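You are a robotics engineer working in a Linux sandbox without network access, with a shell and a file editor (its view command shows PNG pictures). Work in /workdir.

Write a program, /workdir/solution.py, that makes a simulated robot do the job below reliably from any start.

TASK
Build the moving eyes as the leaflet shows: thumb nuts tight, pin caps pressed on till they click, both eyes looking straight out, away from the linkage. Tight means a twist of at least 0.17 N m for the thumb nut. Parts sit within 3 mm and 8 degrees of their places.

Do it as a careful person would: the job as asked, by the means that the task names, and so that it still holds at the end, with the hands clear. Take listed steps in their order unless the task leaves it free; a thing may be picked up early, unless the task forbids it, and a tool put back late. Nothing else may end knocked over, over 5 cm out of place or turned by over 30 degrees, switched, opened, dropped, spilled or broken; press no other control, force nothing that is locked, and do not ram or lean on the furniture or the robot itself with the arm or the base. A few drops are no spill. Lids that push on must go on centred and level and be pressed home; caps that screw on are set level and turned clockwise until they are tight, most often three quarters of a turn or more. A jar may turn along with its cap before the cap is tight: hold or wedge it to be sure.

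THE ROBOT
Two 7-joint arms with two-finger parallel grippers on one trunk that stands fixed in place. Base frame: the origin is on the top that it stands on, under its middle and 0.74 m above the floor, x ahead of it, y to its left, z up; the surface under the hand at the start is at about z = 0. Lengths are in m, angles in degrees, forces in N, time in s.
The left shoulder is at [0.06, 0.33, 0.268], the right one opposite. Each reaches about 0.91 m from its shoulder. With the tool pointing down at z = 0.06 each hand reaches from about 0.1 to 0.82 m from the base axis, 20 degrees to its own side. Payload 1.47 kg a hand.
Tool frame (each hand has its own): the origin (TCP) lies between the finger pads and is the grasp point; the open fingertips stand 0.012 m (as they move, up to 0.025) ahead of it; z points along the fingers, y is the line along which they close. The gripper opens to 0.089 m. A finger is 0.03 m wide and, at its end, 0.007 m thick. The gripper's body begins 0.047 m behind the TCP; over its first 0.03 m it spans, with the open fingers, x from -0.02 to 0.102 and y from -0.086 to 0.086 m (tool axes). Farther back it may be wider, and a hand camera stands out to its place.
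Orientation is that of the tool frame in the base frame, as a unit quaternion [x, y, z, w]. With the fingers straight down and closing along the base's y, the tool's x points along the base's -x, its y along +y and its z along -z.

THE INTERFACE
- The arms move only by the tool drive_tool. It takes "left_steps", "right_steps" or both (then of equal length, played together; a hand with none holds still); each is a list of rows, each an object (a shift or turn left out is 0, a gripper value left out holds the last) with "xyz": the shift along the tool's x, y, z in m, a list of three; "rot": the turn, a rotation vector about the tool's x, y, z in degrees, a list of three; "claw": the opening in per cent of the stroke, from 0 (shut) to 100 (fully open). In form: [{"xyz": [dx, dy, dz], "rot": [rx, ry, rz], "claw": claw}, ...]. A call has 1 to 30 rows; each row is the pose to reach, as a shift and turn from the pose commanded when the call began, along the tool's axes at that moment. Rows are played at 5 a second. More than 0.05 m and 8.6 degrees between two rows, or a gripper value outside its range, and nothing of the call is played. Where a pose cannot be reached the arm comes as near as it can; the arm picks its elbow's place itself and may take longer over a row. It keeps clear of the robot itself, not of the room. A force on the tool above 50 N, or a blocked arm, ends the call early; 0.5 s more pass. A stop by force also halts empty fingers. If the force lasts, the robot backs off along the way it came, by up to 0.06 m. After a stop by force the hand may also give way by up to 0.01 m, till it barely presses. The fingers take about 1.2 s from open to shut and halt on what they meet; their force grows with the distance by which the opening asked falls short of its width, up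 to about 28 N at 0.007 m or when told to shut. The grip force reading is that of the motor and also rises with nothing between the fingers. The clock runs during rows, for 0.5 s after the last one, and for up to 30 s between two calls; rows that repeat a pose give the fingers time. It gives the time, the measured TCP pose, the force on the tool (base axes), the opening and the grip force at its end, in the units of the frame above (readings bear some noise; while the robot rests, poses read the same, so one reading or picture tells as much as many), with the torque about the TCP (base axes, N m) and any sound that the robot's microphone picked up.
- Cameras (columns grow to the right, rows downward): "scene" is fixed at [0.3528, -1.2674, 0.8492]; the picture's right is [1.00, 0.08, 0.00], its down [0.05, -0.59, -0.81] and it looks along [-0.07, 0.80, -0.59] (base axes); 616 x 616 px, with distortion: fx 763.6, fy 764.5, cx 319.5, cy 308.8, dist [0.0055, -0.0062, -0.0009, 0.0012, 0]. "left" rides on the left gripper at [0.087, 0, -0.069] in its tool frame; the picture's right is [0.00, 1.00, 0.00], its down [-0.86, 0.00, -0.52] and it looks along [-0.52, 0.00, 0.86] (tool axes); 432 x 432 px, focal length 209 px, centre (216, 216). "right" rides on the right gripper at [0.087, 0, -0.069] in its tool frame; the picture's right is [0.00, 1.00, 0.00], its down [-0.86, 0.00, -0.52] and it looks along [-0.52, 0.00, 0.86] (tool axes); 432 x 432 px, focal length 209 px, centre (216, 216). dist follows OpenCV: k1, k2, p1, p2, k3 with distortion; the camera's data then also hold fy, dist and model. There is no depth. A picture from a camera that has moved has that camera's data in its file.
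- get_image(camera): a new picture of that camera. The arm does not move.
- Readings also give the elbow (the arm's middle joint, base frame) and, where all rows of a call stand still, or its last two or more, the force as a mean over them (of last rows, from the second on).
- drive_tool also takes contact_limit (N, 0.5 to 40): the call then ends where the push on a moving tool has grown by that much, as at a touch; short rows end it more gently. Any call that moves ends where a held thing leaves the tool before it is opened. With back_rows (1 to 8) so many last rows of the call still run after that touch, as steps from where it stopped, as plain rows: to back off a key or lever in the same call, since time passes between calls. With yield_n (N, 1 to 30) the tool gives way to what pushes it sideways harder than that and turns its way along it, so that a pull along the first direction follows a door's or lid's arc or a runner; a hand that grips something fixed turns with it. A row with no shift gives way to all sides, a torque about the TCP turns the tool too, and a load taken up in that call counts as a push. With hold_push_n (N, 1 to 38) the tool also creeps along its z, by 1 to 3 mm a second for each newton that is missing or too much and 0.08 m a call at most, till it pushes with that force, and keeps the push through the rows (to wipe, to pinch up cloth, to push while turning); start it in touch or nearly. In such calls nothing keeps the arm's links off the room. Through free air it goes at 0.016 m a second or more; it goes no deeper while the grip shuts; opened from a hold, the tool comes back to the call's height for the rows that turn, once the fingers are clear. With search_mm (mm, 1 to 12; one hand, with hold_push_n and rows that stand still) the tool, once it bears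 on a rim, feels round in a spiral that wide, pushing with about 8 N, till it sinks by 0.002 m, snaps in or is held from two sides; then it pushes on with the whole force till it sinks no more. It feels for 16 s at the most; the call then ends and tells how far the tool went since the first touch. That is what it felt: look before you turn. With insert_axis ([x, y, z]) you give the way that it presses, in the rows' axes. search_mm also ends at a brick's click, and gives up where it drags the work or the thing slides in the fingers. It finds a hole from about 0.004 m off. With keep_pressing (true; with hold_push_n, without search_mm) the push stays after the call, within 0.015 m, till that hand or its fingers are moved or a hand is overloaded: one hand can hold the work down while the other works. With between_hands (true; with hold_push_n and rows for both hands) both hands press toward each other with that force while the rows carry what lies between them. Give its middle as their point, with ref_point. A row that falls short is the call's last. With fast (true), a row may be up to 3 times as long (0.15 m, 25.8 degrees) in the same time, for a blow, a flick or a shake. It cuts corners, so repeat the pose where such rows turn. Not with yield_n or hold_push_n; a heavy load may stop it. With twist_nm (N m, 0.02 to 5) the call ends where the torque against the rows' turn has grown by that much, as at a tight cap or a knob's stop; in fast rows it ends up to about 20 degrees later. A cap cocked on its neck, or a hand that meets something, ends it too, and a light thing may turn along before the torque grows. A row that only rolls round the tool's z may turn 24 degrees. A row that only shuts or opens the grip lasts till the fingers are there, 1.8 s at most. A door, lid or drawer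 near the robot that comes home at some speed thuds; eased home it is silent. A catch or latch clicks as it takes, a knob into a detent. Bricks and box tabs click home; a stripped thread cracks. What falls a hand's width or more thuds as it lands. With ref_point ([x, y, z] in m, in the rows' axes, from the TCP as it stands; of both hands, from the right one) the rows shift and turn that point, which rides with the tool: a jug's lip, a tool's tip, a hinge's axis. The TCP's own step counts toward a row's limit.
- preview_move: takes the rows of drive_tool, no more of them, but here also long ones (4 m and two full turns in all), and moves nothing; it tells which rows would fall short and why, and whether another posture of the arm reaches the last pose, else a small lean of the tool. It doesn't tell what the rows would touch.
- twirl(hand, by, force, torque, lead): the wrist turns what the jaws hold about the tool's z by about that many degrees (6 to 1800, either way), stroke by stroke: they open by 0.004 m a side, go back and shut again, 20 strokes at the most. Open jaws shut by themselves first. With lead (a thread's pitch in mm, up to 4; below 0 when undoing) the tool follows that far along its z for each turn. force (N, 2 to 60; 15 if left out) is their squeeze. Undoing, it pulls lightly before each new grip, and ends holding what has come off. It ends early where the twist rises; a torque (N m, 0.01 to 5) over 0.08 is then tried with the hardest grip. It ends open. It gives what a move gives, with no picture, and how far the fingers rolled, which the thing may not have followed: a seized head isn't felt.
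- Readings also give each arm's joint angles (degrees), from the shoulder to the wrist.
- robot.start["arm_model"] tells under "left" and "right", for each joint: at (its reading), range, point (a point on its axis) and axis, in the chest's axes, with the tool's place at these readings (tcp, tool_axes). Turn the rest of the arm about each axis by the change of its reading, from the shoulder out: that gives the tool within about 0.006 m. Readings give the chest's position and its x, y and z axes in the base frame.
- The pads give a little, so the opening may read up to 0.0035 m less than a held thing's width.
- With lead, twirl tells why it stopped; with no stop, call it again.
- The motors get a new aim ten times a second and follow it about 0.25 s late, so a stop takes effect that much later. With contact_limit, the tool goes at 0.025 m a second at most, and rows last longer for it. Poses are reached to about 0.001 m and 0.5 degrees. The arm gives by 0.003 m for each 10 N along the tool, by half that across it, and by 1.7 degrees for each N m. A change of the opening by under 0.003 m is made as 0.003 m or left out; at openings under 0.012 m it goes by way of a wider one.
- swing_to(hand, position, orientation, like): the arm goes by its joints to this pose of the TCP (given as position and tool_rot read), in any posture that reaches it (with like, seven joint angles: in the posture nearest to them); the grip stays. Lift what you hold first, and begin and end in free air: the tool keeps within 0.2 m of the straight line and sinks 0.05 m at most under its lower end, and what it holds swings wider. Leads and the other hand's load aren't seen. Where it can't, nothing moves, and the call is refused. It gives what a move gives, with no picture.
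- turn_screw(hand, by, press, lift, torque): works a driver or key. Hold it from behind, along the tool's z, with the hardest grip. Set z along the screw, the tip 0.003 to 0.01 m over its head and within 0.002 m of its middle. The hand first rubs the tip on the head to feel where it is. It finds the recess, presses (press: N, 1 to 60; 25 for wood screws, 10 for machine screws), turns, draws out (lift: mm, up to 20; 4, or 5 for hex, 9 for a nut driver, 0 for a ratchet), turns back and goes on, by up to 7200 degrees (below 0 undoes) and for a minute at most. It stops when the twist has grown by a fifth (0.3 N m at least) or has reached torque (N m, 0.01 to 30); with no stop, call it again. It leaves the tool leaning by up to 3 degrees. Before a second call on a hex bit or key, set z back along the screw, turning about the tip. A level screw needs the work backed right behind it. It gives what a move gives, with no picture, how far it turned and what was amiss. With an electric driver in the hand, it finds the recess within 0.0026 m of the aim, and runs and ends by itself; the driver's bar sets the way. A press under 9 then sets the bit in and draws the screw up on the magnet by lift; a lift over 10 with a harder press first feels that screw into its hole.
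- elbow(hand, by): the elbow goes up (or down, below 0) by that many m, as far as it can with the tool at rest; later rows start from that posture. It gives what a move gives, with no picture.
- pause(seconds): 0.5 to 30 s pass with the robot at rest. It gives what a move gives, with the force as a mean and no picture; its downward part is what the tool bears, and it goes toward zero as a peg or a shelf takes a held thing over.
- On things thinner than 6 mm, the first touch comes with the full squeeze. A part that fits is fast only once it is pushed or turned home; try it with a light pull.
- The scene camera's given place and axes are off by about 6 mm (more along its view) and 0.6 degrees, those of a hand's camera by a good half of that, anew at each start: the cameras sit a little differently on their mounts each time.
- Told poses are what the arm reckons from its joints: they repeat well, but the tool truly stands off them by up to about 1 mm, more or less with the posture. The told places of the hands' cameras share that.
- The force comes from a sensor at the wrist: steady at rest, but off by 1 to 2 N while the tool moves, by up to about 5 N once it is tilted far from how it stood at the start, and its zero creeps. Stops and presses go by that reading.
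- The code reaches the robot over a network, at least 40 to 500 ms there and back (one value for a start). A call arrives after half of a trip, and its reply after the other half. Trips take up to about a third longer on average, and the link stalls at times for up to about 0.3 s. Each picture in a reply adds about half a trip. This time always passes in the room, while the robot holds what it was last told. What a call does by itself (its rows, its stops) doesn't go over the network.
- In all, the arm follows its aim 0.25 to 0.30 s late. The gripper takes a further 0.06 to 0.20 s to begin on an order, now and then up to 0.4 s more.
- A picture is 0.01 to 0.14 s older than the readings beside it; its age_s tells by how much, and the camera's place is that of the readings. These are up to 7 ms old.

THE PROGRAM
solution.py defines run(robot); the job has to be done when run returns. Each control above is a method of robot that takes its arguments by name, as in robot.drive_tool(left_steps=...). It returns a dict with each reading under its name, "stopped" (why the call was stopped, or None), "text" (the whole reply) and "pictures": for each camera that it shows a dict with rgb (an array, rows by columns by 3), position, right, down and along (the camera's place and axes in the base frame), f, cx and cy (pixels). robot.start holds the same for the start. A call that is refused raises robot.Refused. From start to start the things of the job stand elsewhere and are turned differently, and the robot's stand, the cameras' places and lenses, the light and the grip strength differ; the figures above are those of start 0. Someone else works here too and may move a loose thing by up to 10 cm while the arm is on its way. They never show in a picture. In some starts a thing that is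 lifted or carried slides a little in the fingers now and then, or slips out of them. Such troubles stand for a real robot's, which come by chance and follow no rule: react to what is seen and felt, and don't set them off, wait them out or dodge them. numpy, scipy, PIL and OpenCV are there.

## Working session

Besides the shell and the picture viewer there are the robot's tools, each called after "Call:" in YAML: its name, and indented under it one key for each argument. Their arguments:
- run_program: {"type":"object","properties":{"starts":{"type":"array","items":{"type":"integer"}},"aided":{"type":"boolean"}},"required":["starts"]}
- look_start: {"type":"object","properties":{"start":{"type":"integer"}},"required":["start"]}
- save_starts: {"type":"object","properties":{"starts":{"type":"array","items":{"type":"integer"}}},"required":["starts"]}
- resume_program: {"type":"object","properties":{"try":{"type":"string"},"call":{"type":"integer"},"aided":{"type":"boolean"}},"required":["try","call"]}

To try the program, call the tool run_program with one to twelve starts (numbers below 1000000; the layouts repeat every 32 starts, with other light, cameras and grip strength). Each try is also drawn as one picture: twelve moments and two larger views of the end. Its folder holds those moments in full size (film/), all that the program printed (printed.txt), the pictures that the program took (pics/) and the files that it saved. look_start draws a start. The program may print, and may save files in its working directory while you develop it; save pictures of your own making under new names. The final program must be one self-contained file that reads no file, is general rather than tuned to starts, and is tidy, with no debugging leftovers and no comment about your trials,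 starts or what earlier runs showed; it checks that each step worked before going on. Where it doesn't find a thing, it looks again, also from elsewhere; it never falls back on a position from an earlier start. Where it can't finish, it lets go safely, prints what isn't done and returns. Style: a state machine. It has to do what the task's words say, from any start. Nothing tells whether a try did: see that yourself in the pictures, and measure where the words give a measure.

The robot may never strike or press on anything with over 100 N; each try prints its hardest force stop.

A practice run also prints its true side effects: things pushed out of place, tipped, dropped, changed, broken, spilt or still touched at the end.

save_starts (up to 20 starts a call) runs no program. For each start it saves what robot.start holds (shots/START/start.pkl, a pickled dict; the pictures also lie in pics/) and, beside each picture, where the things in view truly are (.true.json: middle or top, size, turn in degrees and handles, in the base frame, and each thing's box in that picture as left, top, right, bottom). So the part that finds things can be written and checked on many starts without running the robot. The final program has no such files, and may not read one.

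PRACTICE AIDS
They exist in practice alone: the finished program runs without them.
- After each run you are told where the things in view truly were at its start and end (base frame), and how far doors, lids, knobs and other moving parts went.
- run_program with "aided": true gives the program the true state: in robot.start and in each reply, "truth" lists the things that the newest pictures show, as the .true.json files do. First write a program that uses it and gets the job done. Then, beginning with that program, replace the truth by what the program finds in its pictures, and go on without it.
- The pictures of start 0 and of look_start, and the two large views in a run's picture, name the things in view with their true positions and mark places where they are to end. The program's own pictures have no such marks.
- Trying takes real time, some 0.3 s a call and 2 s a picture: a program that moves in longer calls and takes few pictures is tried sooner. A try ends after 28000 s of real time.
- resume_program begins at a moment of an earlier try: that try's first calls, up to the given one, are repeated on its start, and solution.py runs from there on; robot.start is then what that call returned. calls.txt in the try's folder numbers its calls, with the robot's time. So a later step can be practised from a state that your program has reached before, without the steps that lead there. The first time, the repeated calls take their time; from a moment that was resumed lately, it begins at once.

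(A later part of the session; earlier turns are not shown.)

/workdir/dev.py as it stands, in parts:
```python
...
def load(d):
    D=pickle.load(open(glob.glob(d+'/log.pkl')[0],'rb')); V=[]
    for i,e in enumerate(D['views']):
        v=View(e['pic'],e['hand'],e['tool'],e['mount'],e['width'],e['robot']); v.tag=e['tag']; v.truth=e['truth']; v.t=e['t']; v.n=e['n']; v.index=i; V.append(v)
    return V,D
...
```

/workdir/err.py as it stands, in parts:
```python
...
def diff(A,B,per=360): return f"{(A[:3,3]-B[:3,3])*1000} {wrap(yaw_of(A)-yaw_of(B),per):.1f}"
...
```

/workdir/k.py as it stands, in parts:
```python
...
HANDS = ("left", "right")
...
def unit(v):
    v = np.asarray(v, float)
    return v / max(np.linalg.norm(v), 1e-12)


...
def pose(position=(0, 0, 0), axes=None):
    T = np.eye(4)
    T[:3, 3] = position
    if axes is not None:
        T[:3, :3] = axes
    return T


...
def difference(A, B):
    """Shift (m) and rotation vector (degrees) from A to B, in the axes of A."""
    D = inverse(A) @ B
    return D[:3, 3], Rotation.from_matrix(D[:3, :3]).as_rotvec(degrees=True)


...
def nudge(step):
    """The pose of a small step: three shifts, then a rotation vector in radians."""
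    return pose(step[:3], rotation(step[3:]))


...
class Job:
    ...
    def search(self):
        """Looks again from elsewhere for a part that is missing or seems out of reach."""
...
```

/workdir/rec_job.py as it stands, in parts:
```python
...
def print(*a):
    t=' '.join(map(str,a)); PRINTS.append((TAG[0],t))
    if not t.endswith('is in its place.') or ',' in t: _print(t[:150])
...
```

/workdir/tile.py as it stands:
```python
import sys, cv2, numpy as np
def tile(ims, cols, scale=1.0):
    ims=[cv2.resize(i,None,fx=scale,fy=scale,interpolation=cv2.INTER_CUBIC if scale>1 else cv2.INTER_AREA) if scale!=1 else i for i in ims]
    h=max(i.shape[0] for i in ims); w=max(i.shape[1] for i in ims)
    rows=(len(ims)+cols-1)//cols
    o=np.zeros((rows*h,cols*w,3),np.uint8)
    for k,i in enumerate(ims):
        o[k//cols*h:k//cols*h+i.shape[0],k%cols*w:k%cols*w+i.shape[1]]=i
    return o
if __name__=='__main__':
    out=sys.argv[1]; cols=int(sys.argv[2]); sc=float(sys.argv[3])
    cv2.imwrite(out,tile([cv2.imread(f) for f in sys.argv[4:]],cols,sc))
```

```bash
cd /workdir && python3 err.py 020_start18 'aim' | cut -c1-150; python3 ev.py 020_start18 '^(0|2|3|4|14):(insert)|^4:tighten' full | cut -c1-175 | grep -v "drive . {'right_steps': 7}"
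```

```text
25 0:aim l plate [ 0.1  0.  -0. ] -0.2 tilt0.09 | held [0.4 0.2 0. ] 0.0 inhand [ 4.9 -0.1 35.3]
30 1:aim r plate [-1.5 -0.1  0.2] 0.0 tilt0.03 | held [-1.4  0.1  0.6] 0.1 inhand [-1.1 -0.3 26.6]
35 2:aim r plate [-1.  -0.3  0.1] 0.1 tilt0.01 | held [-0.7 -0.2 -0.2] 0.9 inhand [ 0.3 -0.3 29.8]
53 3:aim r plate [-1.7  0.   0.4] -0.3 tilt0.06 | held [-0.4  0.  -0.5] -6.3 inhand [-0.6 -0.2 29.6]
73 4:aim l plate [-0.7 -0.5  0.7] -0.1 tilt0.03 | held [-0.4  0.4  0.4] 0.3 inhand [ 0.4  0.1 30.5]
78 5:aim l plate [ 0.2 -0.3 -0.3] -0.4 tilt0.19 | held [ 0.1  0.3 -0.2] -6.5 inhand [ 0.9  0.2 29.7]
83 6:aim r plate [-0.8 -0.4  0.2] -0.1 tilt0.10 | held [-0.6 -0.5  0.8] -0.5 inhand [ 8.9 -0.2 26.6]
88 7:aim r plate [-1.3 -0.   0. ] -0.1 tilt0.08 | held [-1.3  0.6  0.5] 0.2 inhand [ 7.8 -0.3 26.9]
93 8:aim r plate [-1.  -0.6  0.2] -0.1 tilt0.06 | held [-0.8  0.1  0.2] 0.9 inhand [ 0.1 -0.3 26.1]
101 9:aim l plate [-0.2 -0.8 -0.2] -0.3 tilt0.06 | held [-0.3 -0.  -0.4] 0.2 inhand [-0.   0.2 27.1]
106 10:aim r plate [-1.1 -0.6 -0. ] -0.1 tilt0.04 | held [-1.1 -0.3 -0.2] 0.6 inhand [20.8 -0.2 26.9]
111 11:aim r plate [-1.1 -0.5  0.3] -0.1 tilt0.04 | held [-0.3  0.   0.1] 1.0 inhand [ 0.2 -0.2 31.2]
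116 12:aim r plate [-0.8 -0.5  0.2] -0.1 tilt0.08 | held [ 54.4 -56.8  11.6] 1.5 inhand [-0.3 -0.2 31.3]
121 13:aim r plate [-0.8 -0.4  0.1] -0.1 tilt0.11 | held [ 27.5 -28.   19.5] 1.8 inhand [ 0.1 -0.3 31.5]
126 14:aim r plate [-0.9 -0.4 -0.1] -0.1 tilt0.02 | held [-0.1 -0.8 -0.2] 3.1 inhand [-0.2 -0.6 30.9]
131 15:aim l plate [-0.  -0.5  0.1] -0.4 tilt0.01 | held [ 0.2 -0.1  0.8] -0.4 inhand [ 0.6  0.2 29.7]
136 16:aim l plate [ 0.3 -0.5 -0.1] -0.4 tilt0.02 | held [ 0.1 -0.   0.3] 0.1 inhand [ 0.1  0.1 29.6]
0:insert n94-96 v26-26 real11 cpu0 dt7 
    95 drive l {'left_steps': 5, 'contact_limit': 5} [ 0.4174 -0.1579  0.0509] F [0.4, -0.3, 0.3] w 0.0281 stopped in row 4 (left hand): the force on the tool changed by as mu
    96 drive l {'left_steps': 5, 'hold_push_n': 12, 'search_mm': 3} [ 0.4181 -0.1569  0.0439] F [-0.7, 0.0, 0.8] w 0.0281 stopped in row 5 (left hand): it sank and bears again
2:insert n135-137 v36-36 real22 cpu0 dt13 
    136 drive r {'right_steps': 4, 'contact_limit': 5} [ 0.4163 -0.1988  0.0743] F [1.3, 0.5, -2.3] w 0.0248 stopped in row 3 (right hand): the force on the tool changed by as
    137 drive r {'right_steps': 5, 'hold_push_n': 8, 'search_mm': 3} [ 0.4158 -0.2002  0.071 ] F [-1.7, -1.9, 1.8] w 0.0248 stopped in row 5 (right hand): it sank and bears ag
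3:insert n194-196 v54-54 real17 cpu0 dt8 
    195 drive r {'right_steps': 4, 'contact_limit': 5} [ 0.457  -0.1572  0.0747] F [0.2, -0.2, 0.5] w 0.0244 stopped in row 3 (right hand): the force on the tool changed by as
    196 drive r {'right_steps': 5, 'hold_push_n': 8, 'search_mm': 3} [ 0.4557 -0.1585  0.0738] F [-3.3, -2.4, 3.4] w 0.0239 stopped in row 5 (right hand): it sank and bears ag
4:tighten n238-251 v68-69 real61 cpu1 dt47 
    240 drive r {'right_steps': 5} [ 0.4566 -0.1599  0.1032] F [0.8, 0.1, 0.9] w 0.0324  
    241 drive r {'right_steps': 1} [ 0.4566 -0.1599  0.1032] F [0.8, 0.0, 0.8] w 0.0363  
    243 drive r {'right_steps': 3} [ 0.456  -0.1591  0.0893] F [0.8, -0.2, 0.8] w 0.0363  
    244 drive r {'right_steps': 6, 'contact_limit': 6} [ 0.4563 -0.1588  0.0692] F [0.8, 0.0, 0.6] w 0.0363  
    245 twirl r {'by': 150, 'lead': 1.0, 'torque': 0.25} [ 0.4566 -0.1592  0.0688] F [0.8, -0.2, 0.8] w 0.038  
    247 twirl r {'by': 150, 'lead': 1.0, 'torque': 0.25} [ 0.456  -0.1588  0.0678] F [0.7, -0.3, 0.5] w 0.038  
    249 twirl r {'by': 150, 'lead': 1.0, 'torque': 0.25} [ 0.4565 -0.159   0.0677] F [0.9, -0.2, 0.7] w 0.0375 the twist at the wrist rose to the torque asked for 
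    250 drive r {'right_steps': 4} [ 0.4567 -0.1595  0.0681] F [0.7, -0.7, 0.6] w 0.0375  
    251 drive r {'right_steps': 3} [ 0.4562 -0.1588  0.1029] F [0.6, -0.3, 0.6] w 0.0375  
4:tighten n251-263 v69-70 real64 cpu1 dt43 
    252 drive r {'right_steps': 4} [ 0.4137 -0.2018  0.1035] F [0.9, -0.3, 0.7] w 0.0375  
    253 drive r {'right_steps': 1} [ 0.4139 -0.2016  0.1035] F [0.6, -0.3, 0.7] w 0.0375  
    255 drive r {'right_steps': 3} [ 0.4132 -0.2008  0.0886] F [0.7, -0.4, 0.8] w 0.0375  
    256 drive r {'right_steps': 6, 'contact_limit': 6} [ 0.4134 -0.2017  0.0697] F [0.7, -0.5, 0.8] w 0.0375  
    257 twirl r {'by': 150, 'lead': 1.0, 'torque': 0.25} [ 0.4127 -0.2007  0.0696] F [0.8, -0.3, 0.7] w 0.0375  
    259 twirl r {'by': 150, 'lead': 1.0, 'torque': 0.25} [ 0.4137 -0.2012  0.0689] F [0.6, -0.3, 0.5] w 0.0368  
    261 twirl r {'by': 150, 'lead': 1.0, 'torque': 0.25} [ 0.4139 -0.2016  0.0693] F [0.7, -0.4, 0.4] w 0.0375 the twist at the wrist rose to the torque asked for 
    262 drive r {'right_steps': 1} [ 0.4139 -0.2014  0.0692] F [0.7, -0.8, 0.4] w 0.0375  
    263 drive r {'right_steps': 3} [ 0.4133 -0.2014  0.1043] F [0.6, -0.5, 0.2] w 0.0375  
4:insert n282-284 v74-74 real23 cpu0 dt12 
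    283 drive l {'left_steps': 11, 'contact_limit': 5} [ 0.2577 -0.1335  0.0722] F [0.1, 0.3, -0.4] w 0.0179 stopped in row 3 (left hand): the force on the tool changed by as 
    284 drive l {'left_steps': 5, 'hold_push_n': 12, 'search_mm': 3} [ 0.2564 -0.1319  0.0387] F [0.3, 0.1, 0.1] w 0.0179 stopped in row 5 (left hand): it sank and bears again
14:insert n536-538 v127-127 real140 cpu0 dt19 
    537 drive r {'right_steps': 4, 'contact_limit': 5} [ 0.3916 -0.1543  0.0894] F [-0.1, -1.1, 0.4] w 0.014 stopped in row 4 (right hand): the force on the tool changed by as
    538 drive r {'right_steps': 5, 'hold_push_n': 12, 'search_mm': 3} [ 0.3911 -0.1555  0.0849] F [-1.2, -0.5, 8.2] w 0.014  
```

View /workdir/tmp/a.png

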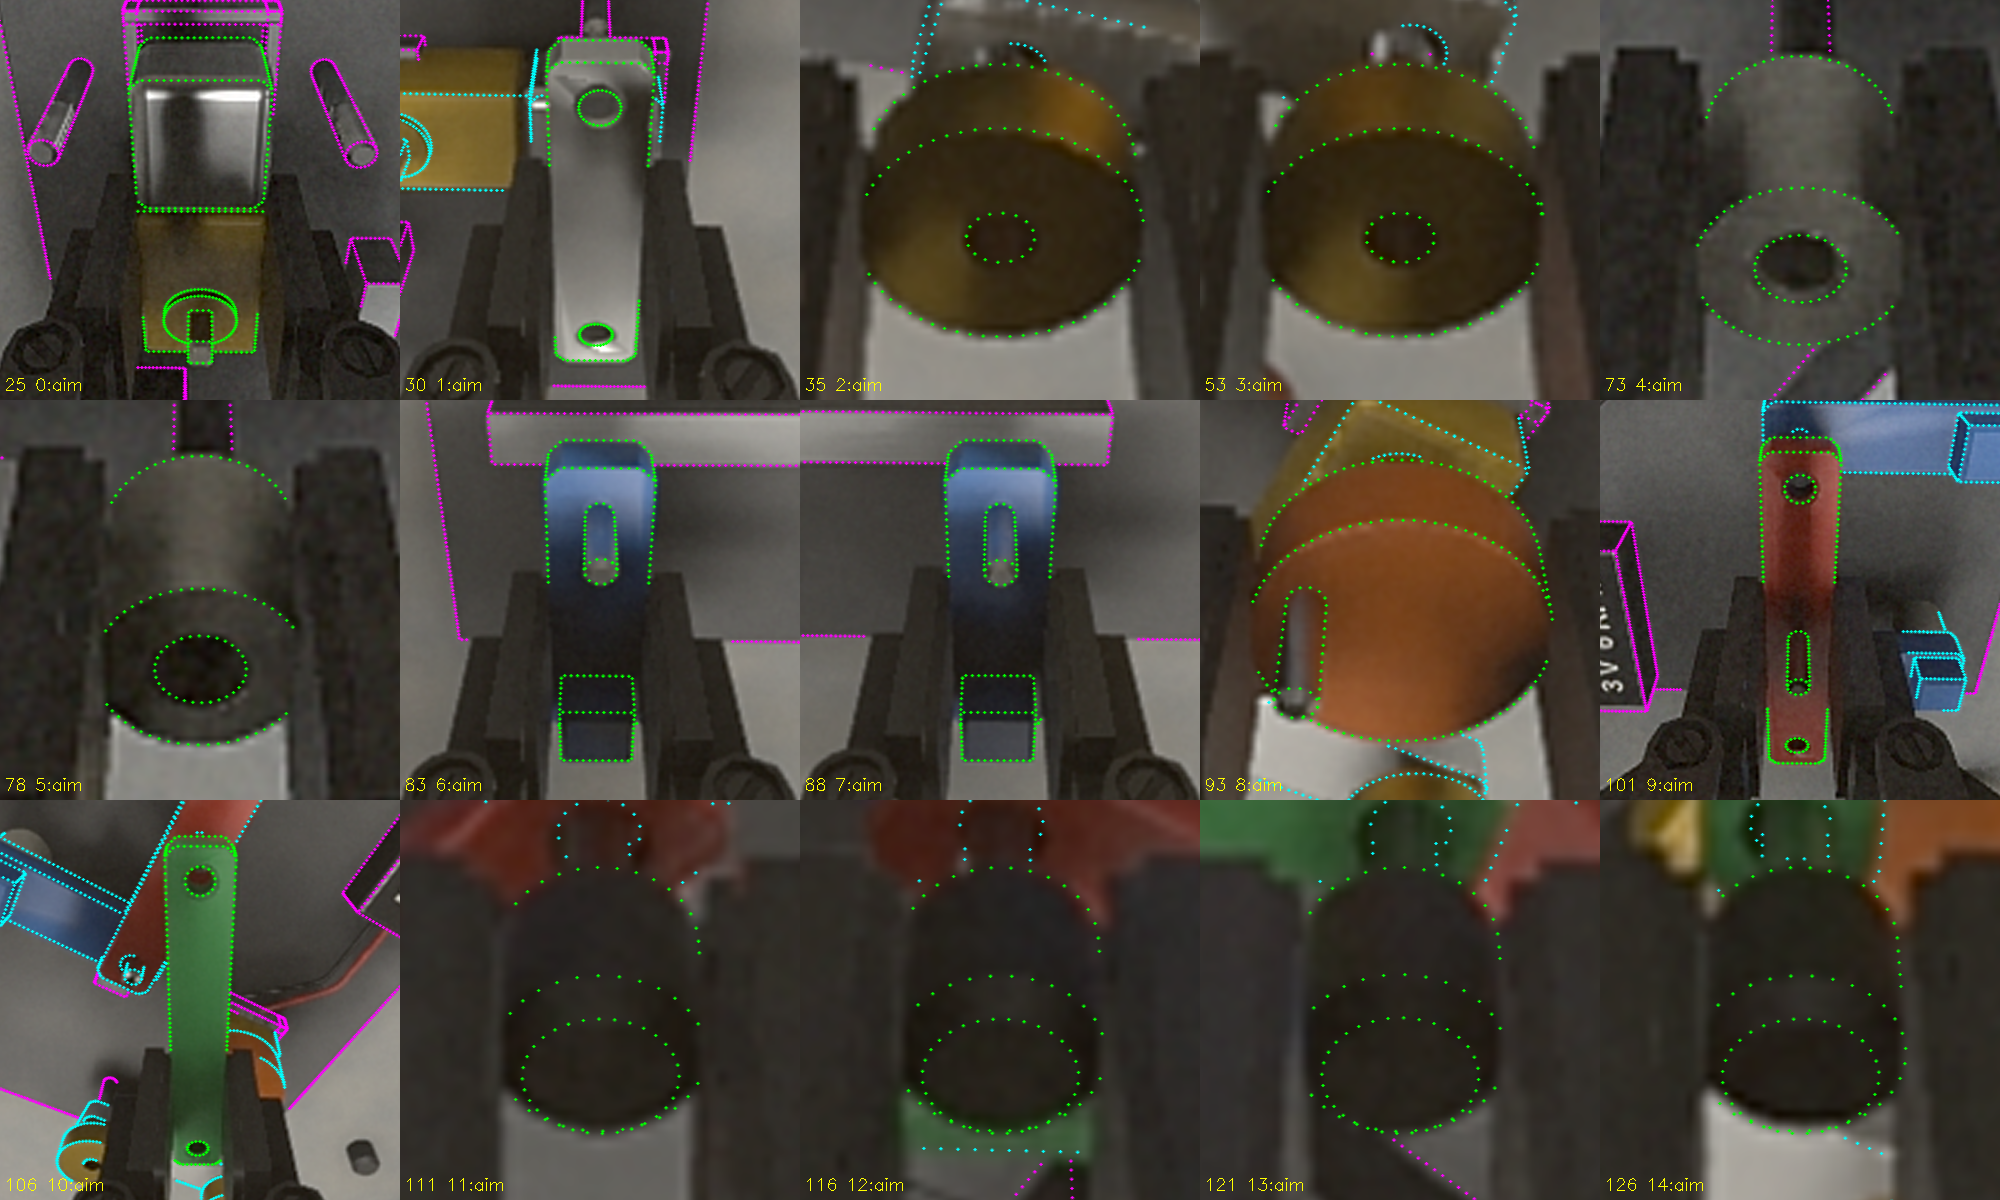

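```bash
cd /workdir && cat > d16.py <<'EOF'
import sys
from dev import *
np.set_printoptions(precision=1,suppress=True)
d=glob.glob('runs/'+sys.argv[1]+'*')[0]; D=pickle.load(open(d+'/log.pkl','rb'))
st=D['start']; out={}
tl=lambda r,h:pose(r[h+'_position'],Rotation.from_quat(r[h+'_tool_rot']).as_matrix())
for n,name,k,r,tag in D['calls']:
    if name=='drive_tool' and re.search(sys.argv[2],tag) if (re:=__import__('re')) else 0:
        h='left' if 'left_steps' in k else 'right'; row=k[h+'_steps'][-1]
        if 'xyz' in row:
            want=tl(st,h)@nudge(np.r_[row['xyz'],np.radians(row.get('rot',[0,0,0]))]); got=tl(r,h)
            out.setdefault(tag.split(':')[0]+h[0],[]).append(f"{tag.split(':')[1][0]} mv{(want[:3,3]-tl(st,h)[:3,3])*1000} e{(got[:3,3]-want[:3,3])[:2]*1000} r{np.linalg.norm(difference(want,got)[1]):.1f}")
    if 'left_position' in r: st=r
for k,v in out.items(): print(k,' | '.join(v))
EOF
python3 d16.py 020_start18 'aim|insert'
```

```text
0l a mv[ 20.1  19.5 -39.9] e[-0.3  0.5] r0.4 | a mv[ 0.4 -0.6 -2.1] e[ 0.  -0.3] r0.5 | i mv[ -0.    0.3 -13.3] e[ 0.1 -0.7] r0.4
1r a mv[-19.   17.6 -12.9] e[ 0.5 -0.5] r0.3 | a mv[-0.5  0.5 -2.4] e[ 0.2 -0.2] r0.1 | i mv[ -0.2   0.2 -21. ] e[0.4 0.1] r0.1
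2r a mv[-13.1 -21.6 -12.2] e[-1.   0.4] r0.3 | a mv[ 1.2 -0.4 -1.7] e[ 0.7 -0.1] r0.5 | i mv[-0.7  0.1 -8.8] e[ 0.4 -0.4] r0.2
3r a mv[-12.6 -22.8 -16.5] e[ 0.1 -0.4] r0.2 | a mv[-0.4  0.4 -2.2] e[-0.8 -0. ] r0.2 | i mv[ 0.8  0.  -8.1] e[ 0.2 -0.2] r0.1
4l a mv[ -6.5 -25.3 -21. ] e[ 0.2 -0.4] r0.4 | a mv[-0.2  0.2 -1.7] e[0.1 0. ] r0.3 | i mv[ -0.1  -0.  -39.6] e[0.1 0.2] r0.2
5l a mv[-23.9   8.4 -20.1] e[-0.2 -0.1] r0.2 | a mv[ 0.3 -0.  -2. ] e[-0.3  0.2] r0.2 | i mv[  0.3  -0.2 -40. ] e[ 0.6 -0.1] r0.3
6r a mv[-19.6  17.6 -20.4] e[0.2 0.2] r0.4 | a mv[ 0.1 -0.2 -1.5] e[-0.4  0.2] r0.2 | i mv[  0.4  -0.2 -22.5] e[-0.4 -0.5] r0.2
7r a mv[-17.9  19.1 -19.8] e[0.2 0.5] r0.1 | a mv[-0.4 -0.6 -2.5] e[-0.3 -0.1] r0.2 | i mv[  0.3   0.1 -22.2] e[0.1 0.1] r0.3
8r a mv[ -8.5 -24.4 -22.3] e[ 0.1 -0.2] r0.3 | a mv[-0.6  0.2 -2. ] e[0.7 0.1] r0.1 | i mv[ -0.7  -0.1 -13.8] e[0.6 0.2] r0.1
9l a mv[ 19.1  18.8 -19.4] e[-0.8  0. ] r0.3 | a mv[ 0.4 -0.2 -1.7] e[-0.3  0.2] r0.2 | i mv[  0.3  -0.2 -21.6] e[ 0.1 -0.5] r0.2
10r a mv[ -7.1 -23.9 -12.7] e[ 0.8 -0.6] r0.0 | a mv[-0.9  0.1 -1.7] e[-0.1  0.4] r0.3 | i mv[  0.1  -0.4 -21.4] e[ 0.4 -0.1] r0.4
11r a mv[ -0.4 -26.5 -19. ] e[ 0.2 -0.3] r0.1 | a mv[ 0.4 -0.1 -2.5] e[-0.2  0.5] r0.1 | i mv[  0.2  -0.5 -10.4] e[0.6 0.5] r0.4
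12r a mv[ 25.4  -7.2 -18.9] e[-0.2  0.5] r0.3 | a mv[ 0.2 -0.3 -2. ] e[-0.1  0.2] r0.3 | i mv[  0.1  -0.2 -10.9] e[0.6 0.7] r0.3
13r a mv[ 26.7   0.7 -11.9] e[0.7 0.4] r0.2 | a mv[-0.4 -0.  -2.1] e[0.1 0. ] r0.5 | i mv[ -0.1  -0.  -11.3] e[-0.4 -0.1] r0.2
14r a mv[ -7.  -24.8 -16.7] e[ 0.5 -0.1] r0.2 | a mv[-1.1  0.  -2.6] e[-0.6 -0. ] r0.5 | i mv[  0.6   0.  -10.5] e[-0.3  0.1] r0.3
15l a mv[ 17.6 -18.  -31.4] e[0.3 0. ] r0.5 | a mv[ 0.5 -0.1 -2.7] e[0.3 0.5] r0.2 | i mv[ -0.3  -0.5 -14.1] e[-0.4 -0.6] r0.1
16l a mv[ 17.1 -19.6 -37.6] e[-0.8 -0. ] r0.3 | a mv[ 1.   0.3 -3.4] e[ 0.3 -0.1] r0.3 | i mv[ -0.3   0.1 -13.4] e[ 0.3 -0.1] r0.5
```

```bash
cd /workdir && cat > d17.py <<'EOF'
import sys,re
from dev import *
np.set_printoptions(precision=1,suppress=True)
d=glob.glob('runs/'+sys.argv[1]+'*')[0]; D=pickle.load(open(d+'/log.pkl','rb'))
tl=lambda r,h:pose(r[h+'_position'],Rotation.from_quat(r[h+'_tool_rot']).as_matrix())
st=D['start']; cmd={h:tl(st,h) for h in HANDS}; L=[]
for n,name,k,r,tag in D['calls']:
    if name=='drive_tool':
        h='left' if 'left_steps' in k else 'right'; row=k[h+'_steps'][-1]; old=cmd[h]
        want=cmd[h]@nudge(np.r_[row.get('xyz',[0,0,0]),np.radians(row.get('rot',[0,0,0]))]); got=tl(r,h)
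        if r['stopped'] and "row's line" in r['stopped']:
            a,b=old[:3,3],want[:3,3]; u=unit(b-a); want[:3,3]=a+u*((got[:3,3]-a)@u)
        elif r['stopped'] or 'hold_push_n' in k: want=got
        cmd[h]=want
        L.append((n,tag,h,(got[:3,3]-want[:3,3])*1000,difference(want,got)[1],np.linalg.norm(want[:3,3]-old[:3,3])*1000))
    elif name in('twirl','elbow'): cmd[k['hand']]=tl(r,k['hand'])
for n,tag,h,e,r,mv in L:
    if 290<n<345: print(n,tag,h[0],'mv%.0f'%mv,e,r)
E=np.array([l[3] for l in L if l[0]>264 and l[5]>1]); print(E.std(0),np.diff(E,axis=0).std(0))
EOF
python3 d17.py 020_start18
```

```text
291 5:approach l mv30 [ 0.4  0.  -0.2] [0.1 0.2 0. ]
292 5:approach l mv0 [ 0.5  0.  -0.3] [0.1 0.2 0. ]
294 5:grasp l mv44 [-0.   0.3  0.4] [ 0.1  0.3 -0.1]
295 5:grasp l mv31 [-0.1  0.  -0.2] [-0.   0.  -0.2]
297 5:grasp l mv0 [-0.1  0.  -0.1] [-0.   0.  -0.2]
298 5:grasp l mv30 [0.2 0.2 0.8] [-0.   0.  -0.2]
300 5:carry l mv309 [ 0.2  0.1 -0. ] [-0. -0.  0.]
302 5:aim l mv32 [ 0.1  0.  -0.1] [ 0.  -0.1  0.2]
304 5:aim l mv2 [-0.2  0.2 -0.1] [ 0.1 -0.2  0.3]
305 5:insert l mv37 [0.3 0.  0. ] [ 0.1 -0.2 -0. ]
306 5:release l mv0 [ 0.3  0.  -0.1] [ 0.1 -0.2 -0. ]
307 5:release l mv50 [0.8 0.3 0. ] [ 0.1 -0.2 -0. ]
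310 6:approach l mv572 [ 1.5  1.8 -1.6] [-0.3 -0.   0. ]
312 6:approach r mv616 [ 0.6 -2.1 -1.1] [-0.1 -0.3  0.1]
313 6:approach r mv551 [ 1.7 -1.4 -2.3] [-0.1  0.1  0.1]
315 6:approach r mv0 [0.  0.1 0. ] [0. 0. 0.]
317 6:grasp r mv37 [-0.6  0.2  0.4] [ 0.3 -0.2 -0. ]
318 6:grasp r mv38 [0.2 0.2 0.5] [-0.1 -0.1 -0.1]
320 6:grasp r mv0 [ 0.2 -0.   0.4] [-0.  -0.1 -0.1]
321 6:grasp r mv30 [-0.2  0.1  0.5] [-0.  -0.1 -0. ]
323 6:carry r mv286 [0.1 0.4 1.3] [-0.3 -0.3 -0.1]
325 6:aim r mv33 [0.3 0.5 0.7] [-0.1 -0.1  0.2]
327 6:aim r mv2 [-0.1  0.6  1.2] [ 0.  -0.1  0.1]
328 6:insert r mv18 [-0.4  0.  -0. ] [ 0.1 -0.1 -0. ]
329 6:release r mv0 [-0.4  0.  -0.1] [ 0.1 -0.1 -0. ]
330 6:release r mv50 [-0.1 -0.1 -0.3] [ 0.1 -0.1 -0. ]
333 7:approach r mv101 [-0.4  0.   0.3] [-0.1  0.1  0.1]
334 7:approach r mv0 [-0.3  0.   0.2] [-0.1  0.1  0.1]
336 7:grasp r mv38 [-0.4 -0.4  0. ] [ 0.2  0.2 -0.3]
337 7:grasp r mv37 [-1.  -0.1  0.2] [ 0.1  0.1 -0.1]
339 7:grasp r mv0 [-0.9 -0.1  0.3] [ 0.1  0.1 -0.1]
340 7:grasp r mv30 [-0.4  0.1  0.3] [ 0.1  0.1 -0.1]
342 7:carry r mv209 [-0.3  0.1 -0.6] [0.1 0.  0. ]
344 7:aim r mv33 [-0.1  0.6 -0.5] [ 0.1  0.1 -0.1]
[2.4 1.5 2.2] [1.3 1.1 1.6]
```

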